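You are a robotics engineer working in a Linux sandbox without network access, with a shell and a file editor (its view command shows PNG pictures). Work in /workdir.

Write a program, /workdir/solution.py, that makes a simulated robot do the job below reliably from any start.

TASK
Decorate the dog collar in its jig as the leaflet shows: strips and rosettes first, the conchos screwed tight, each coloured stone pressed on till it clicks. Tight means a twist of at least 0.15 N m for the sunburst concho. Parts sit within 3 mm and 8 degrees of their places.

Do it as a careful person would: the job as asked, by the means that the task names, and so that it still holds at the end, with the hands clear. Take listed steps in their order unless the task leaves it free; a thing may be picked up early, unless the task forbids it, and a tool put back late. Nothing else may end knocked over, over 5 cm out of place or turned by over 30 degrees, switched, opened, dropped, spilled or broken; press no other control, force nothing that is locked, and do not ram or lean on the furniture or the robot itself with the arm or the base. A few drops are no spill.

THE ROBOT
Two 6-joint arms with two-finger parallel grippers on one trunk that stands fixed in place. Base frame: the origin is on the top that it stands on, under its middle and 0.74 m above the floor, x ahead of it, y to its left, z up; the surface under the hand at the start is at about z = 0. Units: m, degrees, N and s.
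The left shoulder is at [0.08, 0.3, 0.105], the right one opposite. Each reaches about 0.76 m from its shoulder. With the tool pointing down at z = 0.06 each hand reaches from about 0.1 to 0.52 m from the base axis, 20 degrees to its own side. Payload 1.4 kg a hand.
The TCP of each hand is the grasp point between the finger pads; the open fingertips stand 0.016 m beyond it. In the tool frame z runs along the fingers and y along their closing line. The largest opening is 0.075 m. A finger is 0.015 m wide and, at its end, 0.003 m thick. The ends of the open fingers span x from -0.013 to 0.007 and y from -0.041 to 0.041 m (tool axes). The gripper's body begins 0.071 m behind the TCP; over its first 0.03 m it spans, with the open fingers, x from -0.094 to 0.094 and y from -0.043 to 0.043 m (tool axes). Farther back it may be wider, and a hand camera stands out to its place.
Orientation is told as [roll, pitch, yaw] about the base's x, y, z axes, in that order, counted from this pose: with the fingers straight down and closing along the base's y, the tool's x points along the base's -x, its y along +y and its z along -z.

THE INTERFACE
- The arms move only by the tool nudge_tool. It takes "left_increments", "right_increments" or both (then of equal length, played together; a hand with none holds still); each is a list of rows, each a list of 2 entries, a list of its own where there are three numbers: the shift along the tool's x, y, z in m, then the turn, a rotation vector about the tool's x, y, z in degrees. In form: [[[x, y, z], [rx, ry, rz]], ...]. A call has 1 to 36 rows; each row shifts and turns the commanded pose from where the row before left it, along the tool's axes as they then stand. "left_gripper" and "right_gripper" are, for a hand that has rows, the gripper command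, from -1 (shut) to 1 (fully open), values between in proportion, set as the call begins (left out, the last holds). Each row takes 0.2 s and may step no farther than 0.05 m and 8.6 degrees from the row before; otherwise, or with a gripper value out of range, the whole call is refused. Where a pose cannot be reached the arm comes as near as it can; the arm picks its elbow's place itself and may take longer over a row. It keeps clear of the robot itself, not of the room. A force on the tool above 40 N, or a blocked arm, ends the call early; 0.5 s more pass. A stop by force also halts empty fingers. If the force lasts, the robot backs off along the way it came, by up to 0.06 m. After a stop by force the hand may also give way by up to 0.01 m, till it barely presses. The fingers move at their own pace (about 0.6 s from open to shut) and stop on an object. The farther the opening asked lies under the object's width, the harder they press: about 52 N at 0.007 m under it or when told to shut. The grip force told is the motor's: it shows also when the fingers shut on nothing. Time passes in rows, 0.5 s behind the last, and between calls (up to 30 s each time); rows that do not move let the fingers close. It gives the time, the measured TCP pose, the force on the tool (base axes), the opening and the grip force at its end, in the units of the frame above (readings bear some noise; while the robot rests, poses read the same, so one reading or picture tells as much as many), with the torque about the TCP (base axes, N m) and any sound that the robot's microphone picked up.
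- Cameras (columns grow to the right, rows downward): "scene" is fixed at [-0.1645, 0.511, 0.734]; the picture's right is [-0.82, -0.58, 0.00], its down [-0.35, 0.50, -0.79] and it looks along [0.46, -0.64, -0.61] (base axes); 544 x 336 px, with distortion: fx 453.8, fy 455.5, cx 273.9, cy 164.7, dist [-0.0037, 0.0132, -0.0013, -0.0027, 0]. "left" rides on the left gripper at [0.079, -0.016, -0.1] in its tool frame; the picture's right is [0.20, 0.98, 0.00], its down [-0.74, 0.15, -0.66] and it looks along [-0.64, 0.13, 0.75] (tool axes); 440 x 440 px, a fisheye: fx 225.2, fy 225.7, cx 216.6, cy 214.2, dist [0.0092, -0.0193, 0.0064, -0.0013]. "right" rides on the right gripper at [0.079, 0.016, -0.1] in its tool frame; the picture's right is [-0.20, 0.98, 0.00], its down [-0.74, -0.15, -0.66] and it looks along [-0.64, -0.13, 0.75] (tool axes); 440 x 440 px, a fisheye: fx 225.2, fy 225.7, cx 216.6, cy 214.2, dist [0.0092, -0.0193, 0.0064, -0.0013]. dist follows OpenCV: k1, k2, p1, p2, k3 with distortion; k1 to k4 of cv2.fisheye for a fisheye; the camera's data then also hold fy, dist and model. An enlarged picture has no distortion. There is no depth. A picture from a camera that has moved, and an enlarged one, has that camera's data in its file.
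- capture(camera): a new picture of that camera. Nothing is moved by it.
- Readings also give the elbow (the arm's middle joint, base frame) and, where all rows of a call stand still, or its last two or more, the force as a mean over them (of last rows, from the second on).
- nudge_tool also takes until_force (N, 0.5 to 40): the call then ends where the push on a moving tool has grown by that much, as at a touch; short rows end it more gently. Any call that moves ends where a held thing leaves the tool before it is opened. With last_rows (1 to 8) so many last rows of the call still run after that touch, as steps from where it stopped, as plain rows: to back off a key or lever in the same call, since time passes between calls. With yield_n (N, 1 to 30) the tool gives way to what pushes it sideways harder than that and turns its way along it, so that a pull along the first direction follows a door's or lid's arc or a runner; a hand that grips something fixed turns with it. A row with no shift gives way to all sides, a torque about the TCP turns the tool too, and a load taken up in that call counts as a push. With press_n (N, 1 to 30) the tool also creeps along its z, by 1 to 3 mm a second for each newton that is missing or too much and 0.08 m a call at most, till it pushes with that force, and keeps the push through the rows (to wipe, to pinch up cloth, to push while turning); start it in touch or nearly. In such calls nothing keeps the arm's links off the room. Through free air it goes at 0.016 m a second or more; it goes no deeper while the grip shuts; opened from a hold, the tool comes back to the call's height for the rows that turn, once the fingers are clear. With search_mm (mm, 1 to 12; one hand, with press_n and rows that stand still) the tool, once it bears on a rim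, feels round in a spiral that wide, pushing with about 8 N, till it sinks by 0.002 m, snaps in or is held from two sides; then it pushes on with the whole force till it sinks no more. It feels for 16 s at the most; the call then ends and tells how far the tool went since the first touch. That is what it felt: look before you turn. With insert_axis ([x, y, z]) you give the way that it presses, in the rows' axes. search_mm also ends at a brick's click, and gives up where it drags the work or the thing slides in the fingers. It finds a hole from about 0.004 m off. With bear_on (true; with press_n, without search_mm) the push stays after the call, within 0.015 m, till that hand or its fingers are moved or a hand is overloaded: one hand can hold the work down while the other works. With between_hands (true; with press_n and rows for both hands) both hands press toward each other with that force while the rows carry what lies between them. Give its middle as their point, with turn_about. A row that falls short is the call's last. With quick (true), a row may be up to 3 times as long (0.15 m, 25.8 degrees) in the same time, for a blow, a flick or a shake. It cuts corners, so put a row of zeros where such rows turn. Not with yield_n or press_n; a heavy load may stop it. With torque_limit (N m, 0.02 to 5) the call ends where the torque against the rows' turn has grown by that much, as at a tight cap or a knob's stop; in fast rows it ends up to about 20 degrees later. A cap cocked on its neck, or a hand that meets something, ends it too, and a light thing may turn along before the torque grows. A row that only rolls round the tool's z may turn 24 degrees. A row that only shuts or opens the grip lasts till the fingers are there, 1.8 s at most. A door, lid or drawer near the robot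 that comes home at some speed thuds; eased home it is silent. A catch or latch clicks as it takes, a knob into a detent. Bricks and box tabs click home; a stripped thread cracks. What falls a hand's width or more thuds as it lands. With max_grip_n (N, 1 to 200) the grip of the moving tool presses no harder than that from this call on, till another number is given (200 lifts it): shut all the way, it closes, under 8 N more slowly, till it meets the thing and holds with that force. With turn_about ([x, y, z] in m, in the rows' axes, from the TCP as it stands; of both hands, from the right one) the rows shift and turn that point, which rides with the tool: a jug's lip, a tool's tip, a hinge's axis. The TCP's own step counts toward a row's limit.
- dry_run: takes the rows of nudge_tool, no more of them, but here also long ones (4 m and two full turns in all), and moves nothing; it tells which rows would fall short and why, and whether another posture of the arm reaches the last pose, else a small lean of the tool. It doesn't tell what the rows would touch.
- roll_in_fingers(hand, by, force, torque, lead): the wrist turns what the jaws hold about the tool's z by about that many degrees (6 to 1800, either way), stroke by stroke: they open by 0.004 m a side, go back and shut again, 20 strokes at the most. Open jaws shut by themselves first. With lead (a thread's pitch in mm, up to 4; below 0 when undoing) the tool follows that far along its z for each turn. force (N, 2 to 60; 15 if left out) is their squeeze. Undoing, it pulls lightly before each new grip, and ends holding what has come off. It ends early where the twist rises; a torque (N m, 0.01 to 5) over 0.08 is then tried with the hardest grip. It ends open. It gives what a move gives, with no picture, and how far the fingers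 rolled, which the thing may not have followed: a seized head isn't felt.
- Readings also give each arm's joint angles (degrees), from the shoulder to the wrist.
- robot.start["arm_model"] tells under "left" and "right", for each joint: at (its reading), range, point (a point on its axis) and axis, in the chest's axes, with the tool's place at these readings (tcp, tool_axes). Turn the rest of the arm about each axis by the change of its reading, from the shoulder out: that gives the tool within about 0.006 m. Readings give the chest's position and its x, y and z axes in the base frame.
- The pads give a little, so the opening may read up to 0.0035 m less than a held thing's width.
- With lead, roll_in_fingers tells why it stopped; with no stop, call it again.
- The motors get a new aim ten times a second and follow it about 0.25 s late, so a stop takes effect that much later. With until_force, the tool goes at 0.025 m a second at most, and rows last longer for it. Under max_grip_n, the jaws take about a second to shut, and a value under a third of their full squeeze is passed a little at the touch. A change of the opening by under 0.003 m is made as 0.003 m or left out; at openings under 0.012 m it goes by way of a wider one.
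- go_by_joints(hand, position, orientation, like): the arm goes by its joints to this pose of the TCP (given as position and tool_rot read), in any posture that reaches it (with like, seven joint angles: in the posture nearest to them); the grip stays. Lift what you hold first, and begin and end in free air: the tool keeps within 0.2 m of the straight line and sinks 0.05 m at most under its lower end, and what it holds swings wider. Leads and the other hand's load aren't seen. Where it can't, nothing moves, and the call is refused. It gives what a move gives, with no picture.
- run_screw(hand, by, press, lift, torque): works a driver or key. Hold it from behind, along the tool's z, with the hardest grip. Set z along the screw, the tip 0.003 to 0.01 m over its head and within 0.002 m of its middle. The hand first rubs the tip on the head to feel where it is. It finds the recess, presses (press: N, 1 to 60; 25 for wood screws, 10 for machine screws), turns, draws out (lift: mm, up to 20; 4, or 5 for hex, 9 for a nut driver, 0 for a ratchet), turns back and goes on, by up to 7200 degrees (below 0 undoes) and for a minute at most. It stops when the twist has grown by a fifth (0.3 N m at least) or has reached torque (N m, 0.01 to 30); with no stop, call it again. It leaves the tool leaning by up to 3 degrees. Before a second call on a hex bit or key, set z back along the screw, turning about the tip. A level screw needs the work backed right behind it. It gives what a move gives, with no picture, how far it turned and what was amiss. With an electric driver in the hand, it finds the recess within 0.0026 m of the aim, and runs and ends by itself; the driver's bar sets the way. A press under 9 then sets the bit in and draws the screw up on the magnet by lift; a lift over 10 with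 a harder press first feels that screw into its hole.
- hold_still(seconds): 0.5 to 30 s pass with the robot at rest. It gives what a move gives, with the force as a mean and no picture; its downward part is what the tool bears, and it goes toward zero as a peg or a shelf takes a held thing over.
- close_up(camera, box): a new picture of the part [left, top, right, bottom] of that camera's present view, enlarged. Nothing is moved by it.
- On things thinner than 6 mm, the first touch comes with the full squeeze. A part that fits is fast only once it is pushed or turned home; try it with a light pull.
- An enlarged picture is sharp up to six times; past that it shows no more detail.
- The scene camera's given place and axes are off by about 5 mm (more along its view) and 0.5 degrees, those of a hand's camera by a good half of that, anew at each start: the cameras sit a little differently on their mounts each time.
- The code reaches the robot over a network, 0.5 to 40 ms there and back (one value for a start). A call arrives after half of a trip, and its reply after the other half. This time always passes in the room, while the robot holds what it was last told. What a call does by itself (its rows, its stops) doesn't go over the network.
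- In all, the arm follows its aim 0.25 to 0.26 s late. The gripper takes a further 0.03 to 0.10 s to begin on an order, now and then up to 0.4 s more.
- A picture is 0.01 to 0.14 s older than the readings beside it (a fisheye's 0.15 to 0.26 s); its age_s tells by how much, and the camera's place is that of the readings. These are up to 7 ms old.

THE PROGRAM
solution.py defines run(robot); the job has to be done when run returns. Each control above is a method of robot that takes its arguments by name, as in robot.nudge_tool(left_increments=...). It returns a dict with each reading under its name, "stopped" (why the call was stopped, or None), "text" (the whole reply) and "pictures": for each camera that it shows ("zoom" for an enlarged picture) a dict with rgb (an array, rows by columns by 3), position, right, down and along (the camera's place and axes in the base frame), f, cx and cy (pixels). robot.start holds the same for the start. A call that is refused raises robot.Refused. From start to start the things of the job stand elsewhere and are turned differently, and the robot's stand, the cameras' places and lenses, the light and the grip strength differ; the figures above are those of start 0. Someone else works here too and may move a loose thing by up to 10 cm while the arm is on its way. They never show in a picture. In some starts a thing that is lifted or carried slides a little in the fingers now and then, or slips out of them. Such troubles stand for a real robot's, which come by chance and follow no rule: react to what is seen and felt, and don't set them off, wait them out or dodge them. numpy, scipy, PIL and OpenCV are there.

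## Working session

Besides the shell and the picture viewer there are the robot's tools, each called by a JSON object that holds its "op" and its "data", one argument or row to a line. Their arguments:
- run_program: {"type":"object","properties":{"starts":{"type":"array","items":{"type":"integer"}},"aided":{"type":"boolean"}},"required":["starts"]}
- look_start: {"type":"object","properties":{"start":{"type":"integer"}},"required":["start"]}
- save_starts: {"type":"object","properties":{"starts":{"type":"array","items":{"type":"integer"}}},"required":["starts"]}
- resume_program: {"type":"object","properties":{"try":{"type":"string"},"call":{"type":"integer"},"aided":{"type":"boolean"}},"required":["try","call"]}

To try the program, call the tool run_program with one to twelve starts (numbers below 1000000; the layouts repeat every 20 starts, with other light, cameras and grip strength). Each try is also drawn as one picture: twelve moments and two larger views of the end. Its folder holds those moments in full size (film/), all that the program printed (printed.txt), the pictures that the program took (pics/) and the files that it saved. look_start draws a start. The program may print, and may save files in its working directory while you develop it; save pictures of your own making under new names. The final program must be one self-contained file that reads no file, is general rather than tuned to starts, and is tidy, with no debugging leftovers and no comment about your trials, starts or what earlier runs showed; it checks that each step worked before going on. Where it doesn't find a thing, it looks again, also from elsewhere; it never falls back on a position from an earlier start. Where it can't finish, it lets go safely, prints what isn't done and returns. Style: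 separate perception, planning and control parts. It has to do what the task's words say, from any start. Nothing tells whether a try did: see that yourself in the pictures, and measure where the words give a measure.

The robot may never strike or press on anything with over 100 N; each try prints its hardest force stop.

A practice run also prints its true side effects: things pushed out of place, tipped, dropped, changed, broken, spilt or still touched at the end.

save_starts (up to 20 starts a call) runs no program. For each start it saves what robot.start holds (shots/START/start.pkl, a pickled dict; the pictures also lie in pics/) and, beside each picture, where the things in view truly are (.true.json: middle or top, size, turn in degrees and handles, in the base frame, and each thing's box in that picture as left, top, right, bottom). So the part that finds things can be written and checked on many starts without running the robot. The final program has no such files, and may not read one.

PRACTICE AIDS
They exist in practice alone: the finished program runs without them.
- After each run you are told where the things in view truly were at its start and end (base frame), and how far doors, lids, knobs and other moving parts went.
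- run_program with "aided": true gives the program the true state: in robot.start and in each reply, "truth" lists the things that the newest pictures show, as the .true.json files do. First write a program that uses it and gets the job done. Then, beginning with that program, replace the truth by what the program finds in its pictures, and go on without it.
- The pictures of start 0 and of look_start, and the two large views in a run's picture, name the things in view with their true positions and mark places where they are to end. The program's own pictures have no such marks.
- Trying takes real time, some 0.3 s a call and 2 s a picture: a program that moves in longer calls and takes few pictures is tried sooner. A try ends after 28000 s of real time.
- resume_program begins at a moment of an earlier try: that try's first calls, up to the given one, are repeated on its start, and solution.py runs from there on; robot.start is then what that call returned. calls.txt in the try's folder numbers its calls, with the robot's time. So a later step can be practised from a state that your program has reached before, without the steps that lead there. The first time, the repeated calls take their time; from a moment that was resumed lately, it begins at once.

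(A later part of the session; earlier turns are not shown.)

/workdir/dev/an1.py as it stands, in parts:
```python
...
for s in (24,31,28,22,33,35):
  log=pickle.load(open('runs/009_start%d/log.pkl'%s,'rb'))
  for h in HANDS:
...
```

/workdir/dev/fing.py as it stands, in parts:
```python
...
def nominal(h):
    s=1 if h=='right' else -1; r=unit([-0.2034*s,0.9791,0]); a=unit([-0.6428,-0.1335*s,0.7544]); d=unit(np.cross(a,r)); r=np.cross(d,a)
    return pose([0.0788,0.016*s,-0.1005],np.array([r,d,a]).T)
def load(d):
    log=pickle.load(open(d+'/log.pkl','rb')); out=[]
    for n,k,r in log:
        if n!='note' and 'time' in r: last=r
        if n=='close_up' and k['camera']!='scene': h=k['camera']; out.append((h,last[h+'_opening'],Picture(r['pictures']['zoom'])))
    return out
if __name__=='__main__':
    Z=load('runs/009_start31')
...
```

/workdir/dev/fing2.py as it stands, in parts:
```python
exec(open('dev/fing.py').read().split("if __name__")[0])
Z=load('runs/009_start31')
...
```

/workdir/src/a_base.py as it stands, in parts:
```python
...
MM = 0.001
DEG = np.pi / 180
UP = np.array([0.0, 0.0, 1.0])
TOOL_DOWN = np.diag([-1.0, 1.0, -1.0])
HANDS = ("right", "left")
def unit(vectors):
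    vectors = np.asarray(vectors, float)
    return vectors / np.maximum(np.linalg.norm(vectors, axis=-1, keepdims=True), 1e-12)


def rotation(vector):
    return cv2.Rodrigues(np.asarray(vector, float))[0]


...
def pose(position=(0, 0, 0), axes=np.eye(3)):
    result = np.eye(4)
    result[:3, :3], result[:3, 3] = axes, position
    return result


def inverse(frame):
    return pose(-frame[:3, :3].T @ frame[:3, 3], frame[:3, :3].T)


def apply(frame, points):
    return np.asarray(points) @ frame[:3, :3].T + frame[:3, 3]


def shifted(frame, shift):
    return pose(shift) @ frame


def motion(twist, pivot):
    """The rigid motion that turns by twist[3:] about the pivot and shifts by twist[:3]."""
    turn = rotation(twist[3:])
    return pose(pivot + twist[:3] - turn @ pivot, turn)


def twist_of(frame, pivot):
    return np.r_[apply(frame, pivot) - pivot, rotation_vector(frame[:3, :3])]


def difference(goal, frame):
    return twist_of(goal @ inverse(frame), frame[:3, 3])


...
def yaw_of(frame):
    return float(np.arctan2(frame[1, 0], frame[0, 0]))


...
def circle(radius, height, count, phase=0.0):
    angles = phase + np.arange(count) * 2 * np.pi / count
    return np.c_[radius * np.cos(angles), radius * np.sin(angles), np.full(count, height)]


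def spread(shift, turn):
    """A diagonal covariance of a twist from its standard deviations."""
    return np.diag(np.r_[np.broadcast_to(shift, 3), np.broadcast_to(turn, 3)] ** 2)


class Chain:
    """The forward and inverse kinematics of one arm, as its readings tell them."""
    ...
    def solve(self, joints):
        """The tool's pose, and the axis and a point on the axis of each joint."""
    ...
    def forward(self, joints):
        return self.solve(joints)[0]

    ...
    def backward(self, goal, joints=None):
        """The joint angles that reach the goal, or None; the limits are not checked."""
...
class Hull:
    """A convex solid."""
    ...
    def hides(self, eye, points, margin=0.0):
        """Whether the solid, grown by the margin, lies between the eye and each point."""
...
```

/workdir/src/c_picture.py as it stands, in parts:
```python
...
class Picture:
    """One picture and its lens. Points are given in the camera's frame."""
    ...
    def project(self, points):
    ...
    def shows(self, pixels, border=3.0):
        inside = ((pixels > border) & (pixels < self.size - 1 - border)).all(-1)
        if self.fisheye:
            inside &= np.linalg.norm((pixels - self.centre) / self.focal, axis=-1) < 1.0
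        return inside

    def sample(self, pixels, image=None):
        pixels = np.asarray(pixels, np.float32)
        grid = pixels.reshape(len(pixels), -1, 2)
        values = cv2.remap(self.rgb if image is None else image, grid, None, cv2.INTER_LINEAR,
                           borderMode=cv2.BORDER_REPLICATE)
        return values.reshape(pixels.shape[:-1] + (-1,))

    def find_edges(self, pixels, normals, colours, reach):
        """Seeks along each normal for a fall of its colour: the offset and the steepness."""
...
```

```bash
cd /workdir; cat > dev/fing3.py <<'E'
exec(open('dev/fing.py').read().split("if __name__")[0])
names='A F G N T K B P'.split()
V0=np.array([[5.1,-.45,16],[-5,-.45,15.7],[-19,0,-2],[5,0,-10],[5.3,2.3,15.5],[4.6,7.1,-9.6],[4.6,16,-24],[5.3,1.0,16.3]])
SEG=[('A','N',[0,-1,0],'nopad'),('A','F',[0,-1,0],'pad'),('F','G',[0,-1,0],'pad'),('T','K',[0,1,0],''),('K','B',[0,1,0],''),('P','P',[0,0,1],'tip')]
def edges(V,op,eye):
    P=[];T=[];O=[]
    d=dict(zip(names,V*MM))
    for s in (-1,1):
        pad=s*eye[1]<op/2-0.002
        for a,b,o,c in SEG:
            if (c=='pad' and not pad) or (c=='nopad' and (s*eye[1]<op/2+0.002)) or (c in('pad','nopad') and op<0.01): continue
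            if c=='tip': p=d[a]+np.array([[0,-.0002,0],[0,0,0],[0,0.0002,0]]*2); t=np.array([0,1.,0])
            else: p=d[a]+np.linspace(0.12,0.88,12)[:,None]*(d[b]-d[a]); t=unit(d[b]-d[a])
            m=np.array([1,s,1]); P.append((p+[0,op/2,0])*m); T.append(np.tile(t*m,(len(p),1))); O.append(np.tile(np.array(o)*m,(len(p),1)))
    return np.vstack(P),np.vstack(T),np.vstack(O)
sets=[]
for s in (24,31,28,22,33,35):
    Z=load('runs/009_start%d'%s)
    for h in HANDS: sets.append((s,h,[(op,p) for hh,op,p in Z if hh==h]))
def cam(h,x): 
    n=nominal(h); return inverse(motion(np.r_[x[:3]*MM,x[3:]*DEG],n[:3,3])@n)
def measure(V,h,x,pics,reach):
    C=cam(h,x); out=[]
    for op,p in pics:
        P,T,O=edges(V,op,nominal(h)[:3,3]); u=p.project(apply(C,P)); t=unit(p.project(apply(C,P+T*1e-4))-u); n=t[:,::-1]*[1,-1]
        n*=np.sign(((p.project(apply(C,P+O*1e-4))-u)*n).sum(1))[:,None]
        off,st=p.find_edges(u,n,np.tile([-1.,0,0],(len(u),1)),reach); ok=p.shows(u)&(st>(4 if reach<8 else 1.5))
        out.append((ok,u+off[:,None]*n,n))
    return out
def res(V,h,x,pics,M):
    C=cam(h,x)
    return np.concatenate([((p.project(apply(C,edges(V,op,nominal(h)[:3,3])[0]))-m)*n).sum(1)[ok] for (op,p),(ok,m,n) in zip(pics,M)]+[x/[3,3,3,.3,.3,.3]])
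X=np.zeros((len(sets),6)); V=V0.copy()
for i,(s,h,pics) in enumerate(sets):
    for reach in (50,40,25,15,8,5):
        M=measure(V,h,X[i],pics,reach); X[i]=least_squares(lambda x:res(V,h,x,pics,M),X[i],loss='cauchy',f_scale=reach/4).x
for reach in (8,4,2):
    Ms=[measure(V,h,X[i],pics,reach) for i,(s,h,pics) in enumerate(sets)]
    def f(v):
        V=v[:24].reshape(-1,3); X=v[24:].reshape(-1,6)
        return np.concatenate([res(V,h,X[i],pics,Ms[i]) for i,(s,h,pics) in enumerate(sets)]+[(V-V0).ravel()/3,[(V[0,2]-16)*30]])
    r=least_squares(f,np.r_[V.ravel(),X.ravel()],loss='cauchy',f_scale=max(reach/4,0.5),max_nfev=12); V=r.x[:24].reshape(-1,3); X=r.x[24:].reshape(-1,6)
    print(reach,np.median(abs(r.fun)),len(r.fun))
for n,v in zip(names,V): print(n,v)
print(X); print(X.mean(0),X.std(0))
ims=[]
for i in (2,5):
  s,h,pics=sets[i]
  for op,p in [pics[k] for k in (0,1,6,7)]:
    im=p.rgb[:,:,::-1].astype(np.uint8).copy()
    for u in p.project(apply(cam(h,X[i]),edges(V,op,nominal(h)[:3,3])[0])): cv2.circle(im,tuple(np.round(u).astype(int)),1,(0,255,0),-1)
    ims.append(im[100:,50:390])
cv2.imwrite('pics/m1.png',np.vstack([np.hstack(ims[:4]),np.hstack(ims[4:])]))
E
time python3 dev/fing3.py
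```

```text
8 0.4246461049616652 6219
4 0.26103231668026916 5468
2 0.22643639230657153 5277
A [10.08  0.02 15.96]
F [-4.99  0.03 16.24]
G [-20.1    0.05  -0.42]
N [ 0.86  0.17 -9.88]
T [ 5.83  3.36 13.99]
K [  6.06   7.67 -11.26]
B [  6.14  12.97 -24.16]
P [ 5.5   1.47 16.24]
[[-2.53  2.53  0.76 -0.21  0.07 -0.11]
 [-1.5   1.2   1.87  0.03 -0.19  0.1 ]
 [ 1.99  2.06  2.52 -0.56 -0.02 -0.25]
 [-0.41 -1.84 -0.69 -0.04 -0.08  0.12]
 [-0.68  0.38  1.71 -0.05 -0.04 -0.41]
 [-0.86  1.24  2.31 -0.24 -0.06 -0.  ]
 [ 1.9   3.59  2.38 -0.15  0.12 -0.27]
 [ 5.11 -0.89 -5.09  0.08 -0.44  0.45]
 [-2.43 -2.26  2.06 -0.06  0.3   0.04]
 [ 0.53  2.54  0.73 -0.03  0.07  0.32]
 [ 4.03 -1.93  2.1  -0.22  0.43  0.23]
 [-0.69 -1.75 -3.15 -0.1   0.01  0.26]]
[ 0.37  0.4   0.63 -0.13  0.01  0.04] [2.33 1.98 2.33 0.16 0.21 0.25]
real	2m52.070s
user	2m56.953s
sys	0m0.736s
```

View /workdir/pics/m1.png

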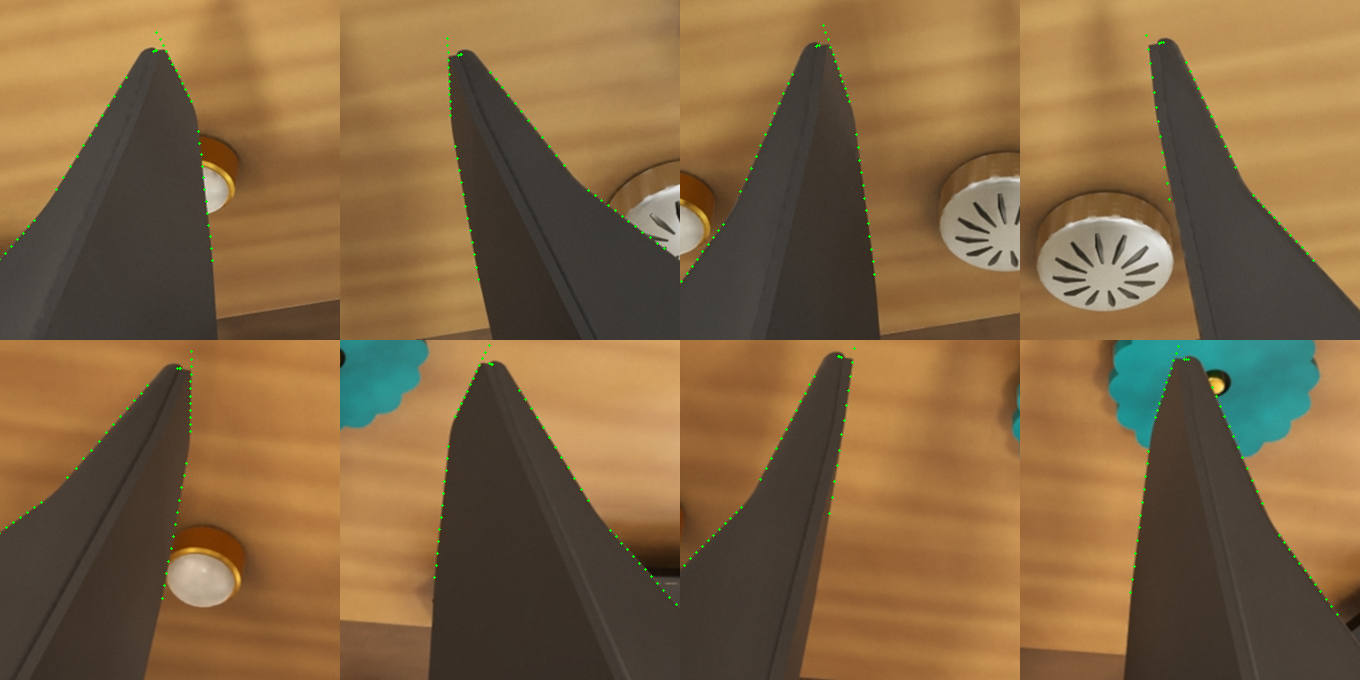

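```bash
cd /workdir; cat > src/b_shapes.py <<'E'


# ======================================================================================
# The shapes of the things
# ======================================================================================

# Weights of red, green and blue whose sum falls where one leaves a thing of that colour.
BRIGHT = np.array([0.3, 0.4, 0.3])
DARK = np.array([-0.6, -0.3, -0.1])
WOOD = np.array([0.6, 0.4, 0.0])
BRASS = np.array([0.3, 0.1, -1.1])
TINTS = {"red": np.array([0.5, -1.0, 0.5]), "blue": np.array([-0.6, 0.0, 0.6]),
         "teal": np.array([-0.8, 0.4, 0.4]), "white": np.array([0.0, 0.0, 1.0]),
         "silver": np.array([0.0, 0.0, 1.0]), "black": DARK}


class Edges:
    """Points on edges, each with the edge's direction, its outer side and its colour."""

    def __init__(self, points, along, outward, colour):
        self.points = np.asarray(points, float).reshape(-1, 3)
        self.along, self.outward, self.colour = (
            np.broadcast_to(np.asarray(value, float), self.points.shape)
            for value in (along, outward, colour))

    def __len__(self):
        return len(self.points)

    def __add__(self, other):
        return Edges(*(np.vstack(pair) for pair in zip(self.columns(), other.columns())))

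    def __getitem__(self, chosen):
        return Edges(*(column[chosen] for column in self.columns()))

    def columns(self):
        return self.points, self.along, self.outward, self.colour

    def moved(self, frame):
        turn = frame[:3, :3].T
        return Edges(apply(frame, self.points), self.along @ turn, self.outward @ turn,
                     self.colour)

    def facing(self, eye, normals):
        return ((eye - self.points) * normals).sum(1) > 0

    @staticmethod
    def join(parts):
        return Edges(*(np.vstack(column) for column in zip(*(p.columns() for p in parts))))

    @staticmethod
    def line(start, end, outward, colour, count, spare=0.08):
        start, end = np.asarray(start, float), np.asarray(end, float)
        shares = np.linspace(spare, 1 - spare, count)[:, None]
        return Edges(start + shares * (end - start), unit(end - start), outward, colour)

    @staticmethod
    def polygon(corners, colour, spacing, inward=False):
        """The sides of a level polygon whose corners run anticlockwise."""
        sides = []
        for start, end in zip(corners, np.roll(corners, -1, axis=0)):
            length = np.linalg.norm(end - start)
            outward = np.cross(unit(end - start), -UP if inward else UP)
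            sides.append(Edges.line(start, end, outward, colour, int(length / spacing) + 1,
                                    min(0.25, 0.6 * spacing / length)))
        return Edges.join(sides)

    @staticmethod
    def ring(radius, height, colour, count, inward=False):
        radial = circle(1.0, 0.0, count)
        return Edges(circle(radius, height, count), np.cross(UP, radial),
                     -radial if inward else radial, colour)

    @staticmethod
    def flanks(radius, bottom, top, eye, colour, count):
        """The two lines along which an upright cylinder turns away from the eye."""
        heading = np.arctan2(eye[1], eye[0])
        aside = np.arccos(min(1.0, radius / np.hypot(eye[0], eye[1])))
        radials = [np.array([np.cos(a), np.sin(a), 0]) for a in (heading - aside, heading + aside)]
        return Edges.join([Edges.line(radius * radial + bottom * UP, radius * radial + top * UP,
                                      radial, colour, count, 0.15) for radial in radials])


def rectangle(xs, ys, z):
    return np.array([[xs[0], ys[0], z], [xs[1], ys[0], z], [xs[1], ys[1], z], [xs[0], ys[1], z]])


def within(points, box, grown=0.0):
    xs, ys = box[:2]
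    return ((points[..., 0] > xs[0] - grown) & (points[..., 0] < xs[1] + grown)
            & (points[..., 1] > ys[0] - grown) & (points[..., 1] < ys[1] + grown))


class Gripper:
    """The hand in the tool's frame. A finger's corners are told from its pad outward."""

    TIP = 16 * MM
    FULL_OPENING = 75 * MM
    PAD_NEAR, PAD_FAR, PAD_SLANT, NAIL, OUTER, KINK, SHANK = np.array([
        [5.5, 0, 16], [-5.0, 0, 16.2], [-20.1, 0, -0.4], [5.5, 1.47, 16.24],
        [5.83, 3.2, 15], [6.0, 7.4, -9.7], [6.14, 13.0, -24.2]]) * MM
    END = np.array([[6, 0, 16.2], [6, 3, 16.2], [-5, 0, 16.2], [-5, 3, 16.2], [6, 0, -10],
                    [6, 7.4, -10], [-29, 0, -10], [-29, 6, -10]]) * MM
    ROOT = np.array([[6, 0, -10], [6, 7.4, -10], [-29, 0, -10], [-29, 6, -10], [8, 0, -72],
                     [8, 28, -72], [8, 27, -55], [-80, 0, -72], [-80, 20, -72]]) * MM
    BODY = Hull([[x, y, z] for x in (-0.094, 0.02) for y in (-0.06, 0.06) for z in (-0.062, -0.25)])
    cache = {}

    @classmethod
    def fingers(cls, opening):
        key = round(opening / (0.2 * MM))
        if key not in cls.cache:
            cls.cache[key] = [Hull((corners + [0, opening / 2, 0]) * [1, side, 1])
                              for corners in (cls.END, cls.ROOT) for side in (-1, 1)]
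        return cls.cache[key]

    @classmethod
    def edges(cls, opening, eye):
        parts = []
        for side in (-1, 1):
            lines = [(cls.OUTER, cls.KINK, [0, 1, 0], 12), (cls.KINK, cls.SHANK, [0, 1, 0], 8),
                     (cls.NAIL - [0, 0.3 * MM, 0], cls.NAIL + [0, 0.3 * MM, 0], UP, 5)]
            if side * eye[1] < opening / 2 - 3 * MM:
                lines += [(cls.PAD_NEAR, cls.PAD_FAR, [0, -1, 0], 8),
                          (cls.PAD_FAR, cls.PAD_SLANT, [0, -1, 0], 12)]
            mirror, out = np.array([1, side, 1]), np.array([0, opening / 2, 0])
            parts += [Edges.line((start + out) * mirror, (end + out) * mirror, outward * mirror,
                                 DARK, count, 0.12) for start, end, outward, count in lines]
        return Edges.join(parts)


class Bench:
    """The jig with the collar, and the board beside it: spans in x and y, and the top."""

    JIG = ((-0.0343, 0.0343), (-0.2834, 0.2584), 0.016)
    TROUGH = ((-0.01975, 0.01975), (-0.270, 0.2464), 0.016)
    BOARD = ((0.060, 0.1695), (-0.2546, 0.235), 0.008)
    EDGES = (Edges.polygon(rectangle(*JIG), BRIGHT, 4 * MM)
             + Edges.polygon(rectangle(*TROUGH), BRIGHT, 4 * MM, inward=True)
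             + Edges.polygon(rectangle(*BOARD), WOOD, 4 * MM))

    @classmethod
    def height(cls, points, grown=0.0):
        return np.select([within(points, cls.JIG, grown), within(points, cls.BOARD, grown)],
                         [cls.JIG[2], cls.BOARD[2]], 0.0)

    @classmethod
    def paint(cls, points):
        """The rough colours of the bench seen from above."""
        places = [within(points, box)[..., None] for box in (cls.TROUGH, cls.JIG, cls.BOARD)]
        return np.select(places, np.array([[140, 68, 42], [220, 215, 200], [195, 145, 75]]),
                         np.array([105, 80, 58])).astype(np.float32)
E
cat >> src/c_picture.py <<'E'


@dataclass
class Look:
    """Pictures from one place of a camera, the widest first, and what hides things there."""

    pictures: list
    camera: np.ndarray
    blockers: list = field(default_factory=list)

    @property
    def eye(self):
        return self.camera[:3, 3]

    def local(self, points):
        return (points - self.eye) @ self.camera[:3, :3]

    def hidden(self, points, margin=0.5 * MM):
        """Whether a blocker, a solid with its pose in the camera's frame, hides each point."""
        local, hidden = self.local(points), np.zeros(len(points), bool)
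        for solid, frame in self.blockers:
            into = inverse(frame)
            hidden |= solid.hides(into[:3, 3], apply(into, local), margin)
        return hidden

    def on_level(self, picture, pixels, height):
        """Where the rays through these pixels meet a level plane."""
        rays = picture.rays(pixels) @ self.camera[:3, :3].T
        return self.eye + rays * ((height - self.eye[2]) / np.minimum(rays[..., 2:], -1e-3))

    def measure(self, edges, reach, pivot):
        """Seeks each edge in the sharpest picture that shows it.

        Gives for each edge in view how its place in the picture changes with a twist about
        the pivot, how far off it was found (both in pixels), and the steepness there.
        """
        edges = edges[~self.hidden(edges.points, 0.5 * MM + 0.3 * reach)]
        rows = [np.empty((0, 9))]
        for picture in sorted(self.pictures, key=lambda p: -p.focal[0]):
            shown = picture.shows(picture.project(self.local(edges.points)))
            if not shown.any():
                continue
            seen, edges = edges[shown], edges[~shown]
            pixels = picture.project(self.local(seen.points))
            slopes = np.stack([picture.project(self.local(seen.points + 1e-5 * axis)) - pixels
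                               for axis in np.eye(3)], -1) / 1e-5
            normals = unit(np.einsum("nij,nj->ni", slopes, seen.along))[:, ::-1] * [1, -1]
            pulls = np.einsum("ni,nij->nj", normals, slopes)
            sides = np.where((pulls * seen.outward).sum(1, keepdims=True) < 0, -1, 1)
            span = max(1.5, reach * picture.focal[0] / np.linalg.norm(pivot - self.eye))
            offsets, steepness = picture.find_edges(pixels, normals * sides, seen.colour, span)
            pulls *= sides
            rows.append(np.c_[pulls, np.cross(seen.points - pivot, pulls), offsets,
                              steepness * max(1.0, span / 8), np.full(len(seen), span)])
        return np.vstack(rows)


@dataclass
class Fit:
    """A rigid motion that lays a shape on the pictures, and how well they bear it out."""

    motion: np.ndarray
    information: np.ndarray
    in_view: int
    matched: int

    @property
    def support(self):
        return self.matched / max(self.in_view, 1)


def fit_edges(looks, edges_from, pivot, covariance, reaches):
    """Moves a shape till its edges, as edges_from(eye) gives them, meet those in the looks.

    The covariance is that of the shape's twist about the pivot beforehand; the reaches
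    tell, round by round, how far from its place an edge is sought.
    """
    prior, twist = np.linalg.inv(covariance), np.zeros(6)
    for reach in reaches:
        moved = motion(twist, pivot)
        rows = np.vstack([look.measure(edges_from(apply(inverse(moved), look.eye)).moved(moved),
                                       reach, apply(moved, pivot)) for look in looks])
        found = rows[rows[:, 7] > 1.5]
        slopes, offsets, noise = found[:, :6], found[:, 6], np.maximum(0.5, found[:, 8] / 4)
        trust = 0.3 * np.minimum(1.0, found[:, 7] / 6) / noise ** 2
        step = np.zeros(6)
        for softness in (4, 2, 1, 1, 1):
            weights = trust / (1 + ((offsets - slopes @ step) / (softness * noise)) ** 2)
            information = slopes.T @ (slopes * weights[:, None])
            step = np.linalg.solve(information + prior,
                                   slopes.T @ (weights * offsets) - prior @ twist)
        twist = twist_of(motion(step, apply(moved, pivot)) @ moved, pivot)
    matched = (np.abs(offsets - slopes @ step) < 1.6 * noise) & (found[:, 7] > 3)
    return Fit(motion(twist, pivot), information, len(rows), int(matched.sum()))


# --------------------------------------------------------------------------------------
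# Finding the bench, and the cameras on it
# --------------------------------------------------------------------------------------

def colour_features(rgb):
    """Brightness and two measures of hue, all of which only shift with the light."""
    logs = np.log(np.asarray(rgb, np.float32) + 12)
    return logs @ np.array([[0.3, 1.0, 1.5], [0.4, 0.0, -3.0], [0.3, -1.0, 1.5]], np.float32)


def level_grid(xs, ys, spacing, height):
    x, y = np.meshgrid(np.arange(*xs, spacing), np.arange(*ys, spacing), indexing="ij")
    return np.stack([x, y, np.full(x.shape, height)], -1)


def find_bench(look):
    """The bench's pose in the look's frame, from a top view of the table, and its score."""
    spacing, picture = 4 * MM, look.pictures[0]
    table = level_grid((-0.1, 0.72), (-0.8, 0.8), spacing, 0.01)
    pixels = picture.project(look.local(table))
    view = colour_features(picture.sample(pixels))
    shown = picture.shows(pixels)
    view[~shown] = np.median(view[shown], axis=0)
    best = (-1.0, np.eye(4))
    for yaw in np.arange(-30, 31, 2) * DEG:
        turned = pose(axes=rotation(yaw * UP))
        corners = apply(turned, rectangle((-0.05, 0.185), (-0.3, 0.275), 0))
        spans = np.c_[corners.min(0), corners.max(0)]
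        patch = level_grid(spans[0], spans[1], spacing, 0)
        on_bench = apply(inverse(turned), patch)
        model = colour_features(Bench.paint(on_bench))
        inside = within(on_bench, ((-0.05, 0.185), (-0.3, 0.275))).astype(np.float32)
        model = (model - model[inside > 0].mean(0)) * inside[..., None]
        scores = cv2.matchTemplate(view, model, cv2.TM_CCOEFF_NORMED) / np.sqrt(inside.mean())
        at = np.unravel_index(scores.argmax(), scores.shape)
        if scores[at] > best[0]:
            best = (float(scores[at]), shifted(turned, (table[at] - patch[0, 0]) * [1, 1, 0]))
    return best[1], best[0]


def match_bench(look, pivot, covariance):
    """The motion of the bench, within the covariance, that best matches its colours."""
    picture, random = look.pictures[0], np.random.default_rng(0)
    points = random.uniform([-0.06, -0.32, 0], [0.2, 0.29, 0], (3000, 3))
    points[:, 2] = Bench.height(points)
    points = points[picture.shows(picture.project(look.local(points)), 15)
                    & ~look.hidden(points, 8 * MM)
                    & (np.linalg.norm(points - look.eye, axis=1) < 0.45)][:500]
    if len(points) < 100:
        return np.eye(4)
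    model = colour_features(Bench.paint(points))
    model = unit((model - model.mean(0)).ravel())
    prior, mean, scatter = np.linalg.inv(covariance), np.zeros(6), 1.5 * covariance
    for blur, count in ((5, 1500), (4, 700), (3, 500), (2, 400), (1.5, 300), (1.2, 300), (1, 300)):
        image = colour_features(cv2.GaussianBlur(picture.rgb, (0, 0), blur))
        twists = random.multivariate_normal(mean, scatter, count)
        turns = Rotation.from_rotvec(twists[:, 3:]).as_matrix().transpose(0, 2, 1)
        places = pivot + twists[:, None, :3] + (points - pivot) @ turns
        seen = picture.sample(picture.project(look.local(places)), image)
        scores = unit((seen - seen.mean(1, keepdims=True)).reshape(count, -1)) @ model
        scores -= 0.002 * np.einsum("ni,ij,nj->n", twists, prior, twists)
        elite = twists[np.argsort(-scores)[:25]]
        mean, scatter = elite[:10].mean(0), 1.3 * np.cov(elite.T) + 0.002 * covariance
    return motion(mean, pivot)


class ArmModel:
    """Where the tool and its camera truly are for given joint readings, learnt from looks.

    The unknowns are an offset of each joint, a shift of the arm's foot, a turn of the
    tool and the sag of shoulder and elbow. What the newest look shows beyond them is
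    kept as a correction.
    """

    DOUBT = np.r_[np.array([2, 1, 1, 4, 4, 4]) * DEG, 0.02, 0.02, 0.012, np.full(3, 0.3 * DEG),
                  np.full(2, 1.5 * DEG)]
    ROUGHNESS = spread(0.7 * MM, 0.15 * DEG)

    def __init__(self, chain, base, mount):
        self.chain, self.base, self.mount = chain, base, mount
        self.values, self.covariance = np.zeros(len(self.DOUBT)), np.diag(self.DOUBT ** 2)
        self.correction = np.eye(4)
        self.sightings = []

    def levers(self, joints):
        tool, _, points = self.chain.solve(joints)
        return np.linalg.norm(tool[:2, 3] - points[1:3, :2], axis=1) - 0.25

    def offsets(self, joints):
        return self.values[:6] + np.r_[0, self.values[12:] * self.levers(joints), 0, 0, 0]

    def plain(self, joints):
        return (shifted(self.base, self.values[6:9])
                @ self.chain.forward(joints + self.offsets(joints))
                @ pose(axes=rotation(self.values[9:12])))

    def tool(self, joints):
        return self.correction @ self.plain(joints)

    def joints_for(self, tool, near=None):
        goal = (inverse(self.correction @ shifted(self.base, self.values[6:9])) @ tool
                @ pose(axes=rotation(-self.values[9:12])))
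        true = self.chain.backward(goal, None if near is None else near + self.values[:6])
        return None if true is None else true - self.offsets(true - self.values[:6])

    def jacobian(self, joints):
        """How the tool's twist in the bench frame follows the joints."""
        return np.kron(np.eye(2), self.base[:3, :3]) @ self.chain.jacobian(joints + self.values[:6])

    def sensitivity(self, joints):
        by_joints = self.jacobian(joints)
        by_turn = np.vstack([np.zeros((3, 3)), self.plain(joints)[:3, :3]])
        return np.c_[by_joints, np.eye(6, 3), by_turn, by_joints[:, 1:3] * self.levers(joints)]

    def uncertainty(self, joints):
        slopes = self.sensitivity(joints)
        return slopes @ self.covariance @ slopes.T + self.ROUGHNESS

    def learn(self, joints, camera, information):
        """Takes in where a look found the camera, with that finding's information."""
        weight = np.linalg.inv(np.linalg.inv(information + np.linalg.inv(spread(0.05, 0.2)))
                               + self.ROUGHNESS)
        self.sightings = [old for old in self.sightings[-80:]
                          if np.abs(old[0] - joints).max() > 4 * DEG] + [(joints, camera, weight)]
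        for _ in range(3 if len(self.sightings) < 8 else 1):
            normal, pull = np.diag(self.DOUBT ** -2.0), -self.values / self.DOUBT ** 2
            for posture, seen, weight in self.sightings:
                slopes = self.sensitivity(posture)
                error = difference(seen @ inverse(self.mount), self.plain(posture))
                if len(self.sightings) > 6:
                    weight = weight / (1 + error @ weight @ error / 30)
                normal, pull = normal + slopes.T @ weight @ slopes, pull + slopes.T @ weight @ error
            self.covariance = np.linalg.inv(normal)
            self.values = self.values + self.covariance @ pull
        self.correction = camera @ inverse(self.mount) @ inverse(self.plain(joints))


def locate_camera(look, pivot, covariance, edges_from):
    """Corrects the look's camera pose by the bench's edges; None where they don't fit."""
    def attempt(start, reaches):
        trial = Look(look.pictures, inverse(start) @ look.camera, look.blockers)
        fit = fit_edges([trial], edges_from, pivot, 4 * covariance, np.array(reaches) * MM)
        return fit, inverse(fit.motion) @ trial.camera

    doubt = np.sqrt(np.linalg.eigvalsh(covariance[:3, :3]).max())
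    tries = [attempt(np.eye(4), (4, 2, 1, 0.5, 0.3))] if doubt < 4 * MM else []
    if not tries or tries[0][0].support < 0.55:
        start = match_bench(look, pivot, covariance + spread(3 * MM, 0.7 * DEG))
        tries += [attempt(start, reaches) for reaches in ((8, 5, 3, 2, 1, 0.5, 0.3),
                                                          (4, 3, 2, 1, 0.5, 0.3))]
    fit, camera = max(tries, key=lambda tried: tried[0].matched)
    if fit.support < 0.4 or fit.matched < 60:
        return None
    look.camera = camera
    return fit


def fit_mount(looks, openings, mount):
    """The camera's true pose on the hand, from looks at the fingers; None if they fail."""
    for reaches in ((6, 4, 2.5, 1.5), (0.8, 0.5, 0.3)):
        for look, opening in zip(looks, openings):
            look.camera = mount
            fit = fit_edges([look], lambda eye: Gripper.edges(opening, eye), mount[:3, 3],
                            spread(3 * MM, 0.3 * DEG), np.array(reaches) * MM)
    return mount
E
cat > dev/t1.py <<'E'
import sys,pickle,time,glob
exec(''.join(open('src/'+f).read() for f in ('a_base.py','b_shapes.py','c_picture.py')))
np.set_printoptions(suppress=True,linewidth=200,precision=2)
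def toolpose(o,h): return pose(o[h+'_position'],Rotation.from_euler('xyz',o[h+'_tool_rot'],degrees=True).as_matrix()@TOOL_DOWN)
ORG=[(.19,-.10),(.24,.05),(.24,-.05),(.19,-.15),(.24,-.05),(.19,-.20),(.24,.05),(.19,0),(.19,-.10),(.24,-.15),(.19,-.10),(.19,0),(.24,0),(.19,0),(.24,-.05),(.24,.05),(.24,-.15),(.24,.05),(.24,0),(.24,-.15)]
if __name__=='__main__':
  if sys.argv[1]=='scene':
    for d in sorted(glob.glob('shots/*'),key=lambda d:int(d[6:])):
        s=int(d[6:]); st=pickle.load(open(d+'/start.pkl','rb')); p=Picture(st['pictures']['scene']); t=time.process_time()
        B,sc=find_bench(Look([p],p.stated_pose)); print(s,(B[:2,3]-ORG[s%20])/MM,round(yaw_of(B)/DEG),round(sc,2),round(time.process_time()-t,1),end=' | ')
  else:
    for s in (24,31,28):
      log=pickle.load(open('runs/006_start%d/log.pkl'%s,'rb')); st=log[0][2]; p=Picture(st['pictures']['scene']); B,sc=find_bench(Look([p],p.stated_pose))
      for h in HANDS:
        ch=Chain(st,h); m=ArmModel(ch,inverse(B),inverse(toolpose(st,h))@Picture(st['pictures'][h]).stated_pose); out=[];t=time.process_time()
        for n,k,r in log:
            if 'time' in r: last=r
            if n=='capture' and k['camera']==h:
                q=ch.backward(toolpose(last,h),np.array(last[h+'_joint angles'])[Chain.JOINTS]*DEG); T=m.tool(q); P=m.plain(q)
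                look=Look([Picture(r['pictures'][h])],T@m.mount,[(x,inverse(m.mount)) for x in Gripper.fingers(last[h+'_opening'])+[Gripper.BODY]])
                f=locate_camera(look,T[:3,3],m.uncertainty(q),lambda eye:Bench.EDGES)
                if f is None: print('fail',end=' '); continue
                out.append(np.r_[difference(look.camera@inverse(m.mount),P)/[MM,MM,MM,DEG,DEG,DEG],f.support,f.matched]); m.learn(q,look.camera,f.information)
        out=np.array(out); print(s,h,len(out),'first',out[0],out[1,:6],'\n   rms',np.sqrt((out[8:,:6]**2).mean(0)),'support',out[:,6].min(),np.median(out[:,6]),m.values/np.r_[[DEG]*6,[MM]*3,[DEG]*5],round(time.process_time()-t,1))
E
python3 dev/t1.py scene; echo; python3 dev/t1.py hand
```

```text
0 [ 4. -8.] 0 0.54 0.5 | 1 [-2. -6.] 0 0.57 0.5 | 2 [  6. -10.] 0 0.62 0.5 | 3 [-8. -2.] 0 0.53 0.5 | 4 [ 14. -14.] 0 0.63 0.5 | 5 [ 0. 72.] 0 0.5 0.5 | 6 [-2. -6.] 0 0.29 0.5 | 7 [  8. -36.] 0 0.57 0.5 | 8 [4. 4.] 0 0.6 0.5 | 9 [ -2. -10.] 0 0.58 0.3 | 10 [20. -4.] 0 0.56 0.3 | 11 [-4. 12.] 0 0.57 0.3 | 12 [-2.  4.] 0 0.6 0.3 | 13 [0. 8.] 0 0.62 0.3 | 14 [-2. -2.] 0 0.59 0.3 | 15 [ 2. 10.] 0 0.5 0.3 | 16 [  2. -22.] 0 0.59 0.3 | 17 [ 2. -2.] 0 0.39 0.3 | 18 [14.  4.] 0 0.59 0.3 | 19 [10.  6.] 0 0.6 0.3 | 
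24 right 26 first [  1.84 -30.3   -0.35   1.9   -2.37  -1.14   0.9  274.  ] [10.52  4.31  1.69  0.48 -0.36  0.3 ] 
   rms [2.43 2.37 1.31 0.26 0.34 0.26] support 0.7628865979381443 0.8662734682186288 [  0.67  -0.61   1.37  -4.05   0.11   3.32   0.94 -44.78   4.    -0.35  -0.14  -1.63   1.67  -0.99] 2.6
24 left 26 first [  6.59 -12.29  -0.67  -2.43  -3.61  -0.43   0.99 444.  ] [-2.25 -6.89 -4.67  0.21  0.34  0.11] 
   rms [1.33 1.55 1.17 0.21 0.24 0.21] support 0.8744186046511628 0.9496255538329903 [-0.05  0.5  -0.01 -4.67  0.88 -1.06 -9.38 -3.85  3.61  0.   -0.48 -0.54  0.84  2.34] 3.3
fail fail fail fail fail fail fail fail fail fail fail fail fail fail fail fail fail fail fail 31 right 7 first [-12.93 -39.18  38.72  -0.43 -17.93  -1.78   0.55 192.  ] [-11.47 -31.66   3.32   1.62  -1.97  -0.56] 
   rms [nan nan nan nan nan nan] support 0.4067495559502664 0.4642857142857143 [ -12.22    1.71    3.19  -19.12   13.07  -12.02 -115.29    3.19   34.53   -0.4    -1.12   -0.35    0.47    0.7 ] 21.0
31 left 26 first [  5.49   6.38   1.4    0.71   0.15  -2.97   0.99 443.  ] [-2.64 -1.43 -2.61 -0.14 -0.13  0.16] 
   rms [1.16 0.82 0.82 0.2  0.16 0.25] support 0.9052287581699346 0.9754851147835388 [ 0.22 -0.16  0.59  0.1   0.34 -2.29  6.12  1.32  2.64 -0.12 -0.2   0.45  2.23  1.3 ] 3.0
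28 right 26 first [-16.65 -25.99  25.07  -0.95 -11.72   2.34   0.44 159.  ] [  9.52   9.92 -11.73  -0.11   6.39  -0.8 ] 
   rms [ 5.87 13.39  3.7   1.3   2.22  0.36] support 0.4393530997304582 0.9222788267774924 [ -2.3    3.25  -3.55  -1.62  -1.06  -3.42 -29.26  -9.79   2.35  -0.05  -0.04  -0.09  -3.41  -1.14] 7.8
28 left 26 first [  0.61  23.92  -1.63   1.41   0.18  -3.26   0.82 239.  ] [-0.16 -0.21 -1.38  0.07 -0.87  0.05] 
   rms [ 1.   10.41  1.04  0.25  0.17  0.26] support 0.6739130434782609 0.8579732901916001 [-0.7   0.34  0.8  -0.24  1.41 -4.47 -5.74  9.77  1.59 -0.31 -0.21 -0.45 -0.31  3.22] 2.5/workdir/dev/t1.py:24: RuntimeWarning: Mean of empty slice.
  out=np.array(out); print(s,h,len(out),'first',out[0],out[1,:6],'\n   rms',np.sqrt((out[8:,:6]**2).mean(0)),'support',out[:,6].min(),np.median(out[:,6]),m.values/np.r_[[DEG]*6,[MM]*3,[DEG]*5],round(time.process_time()-t,1))
numpy/_core/_methods.py:136: RuntimeWarning: invalid value encountered in divide
  ret = um.true_divide(
```

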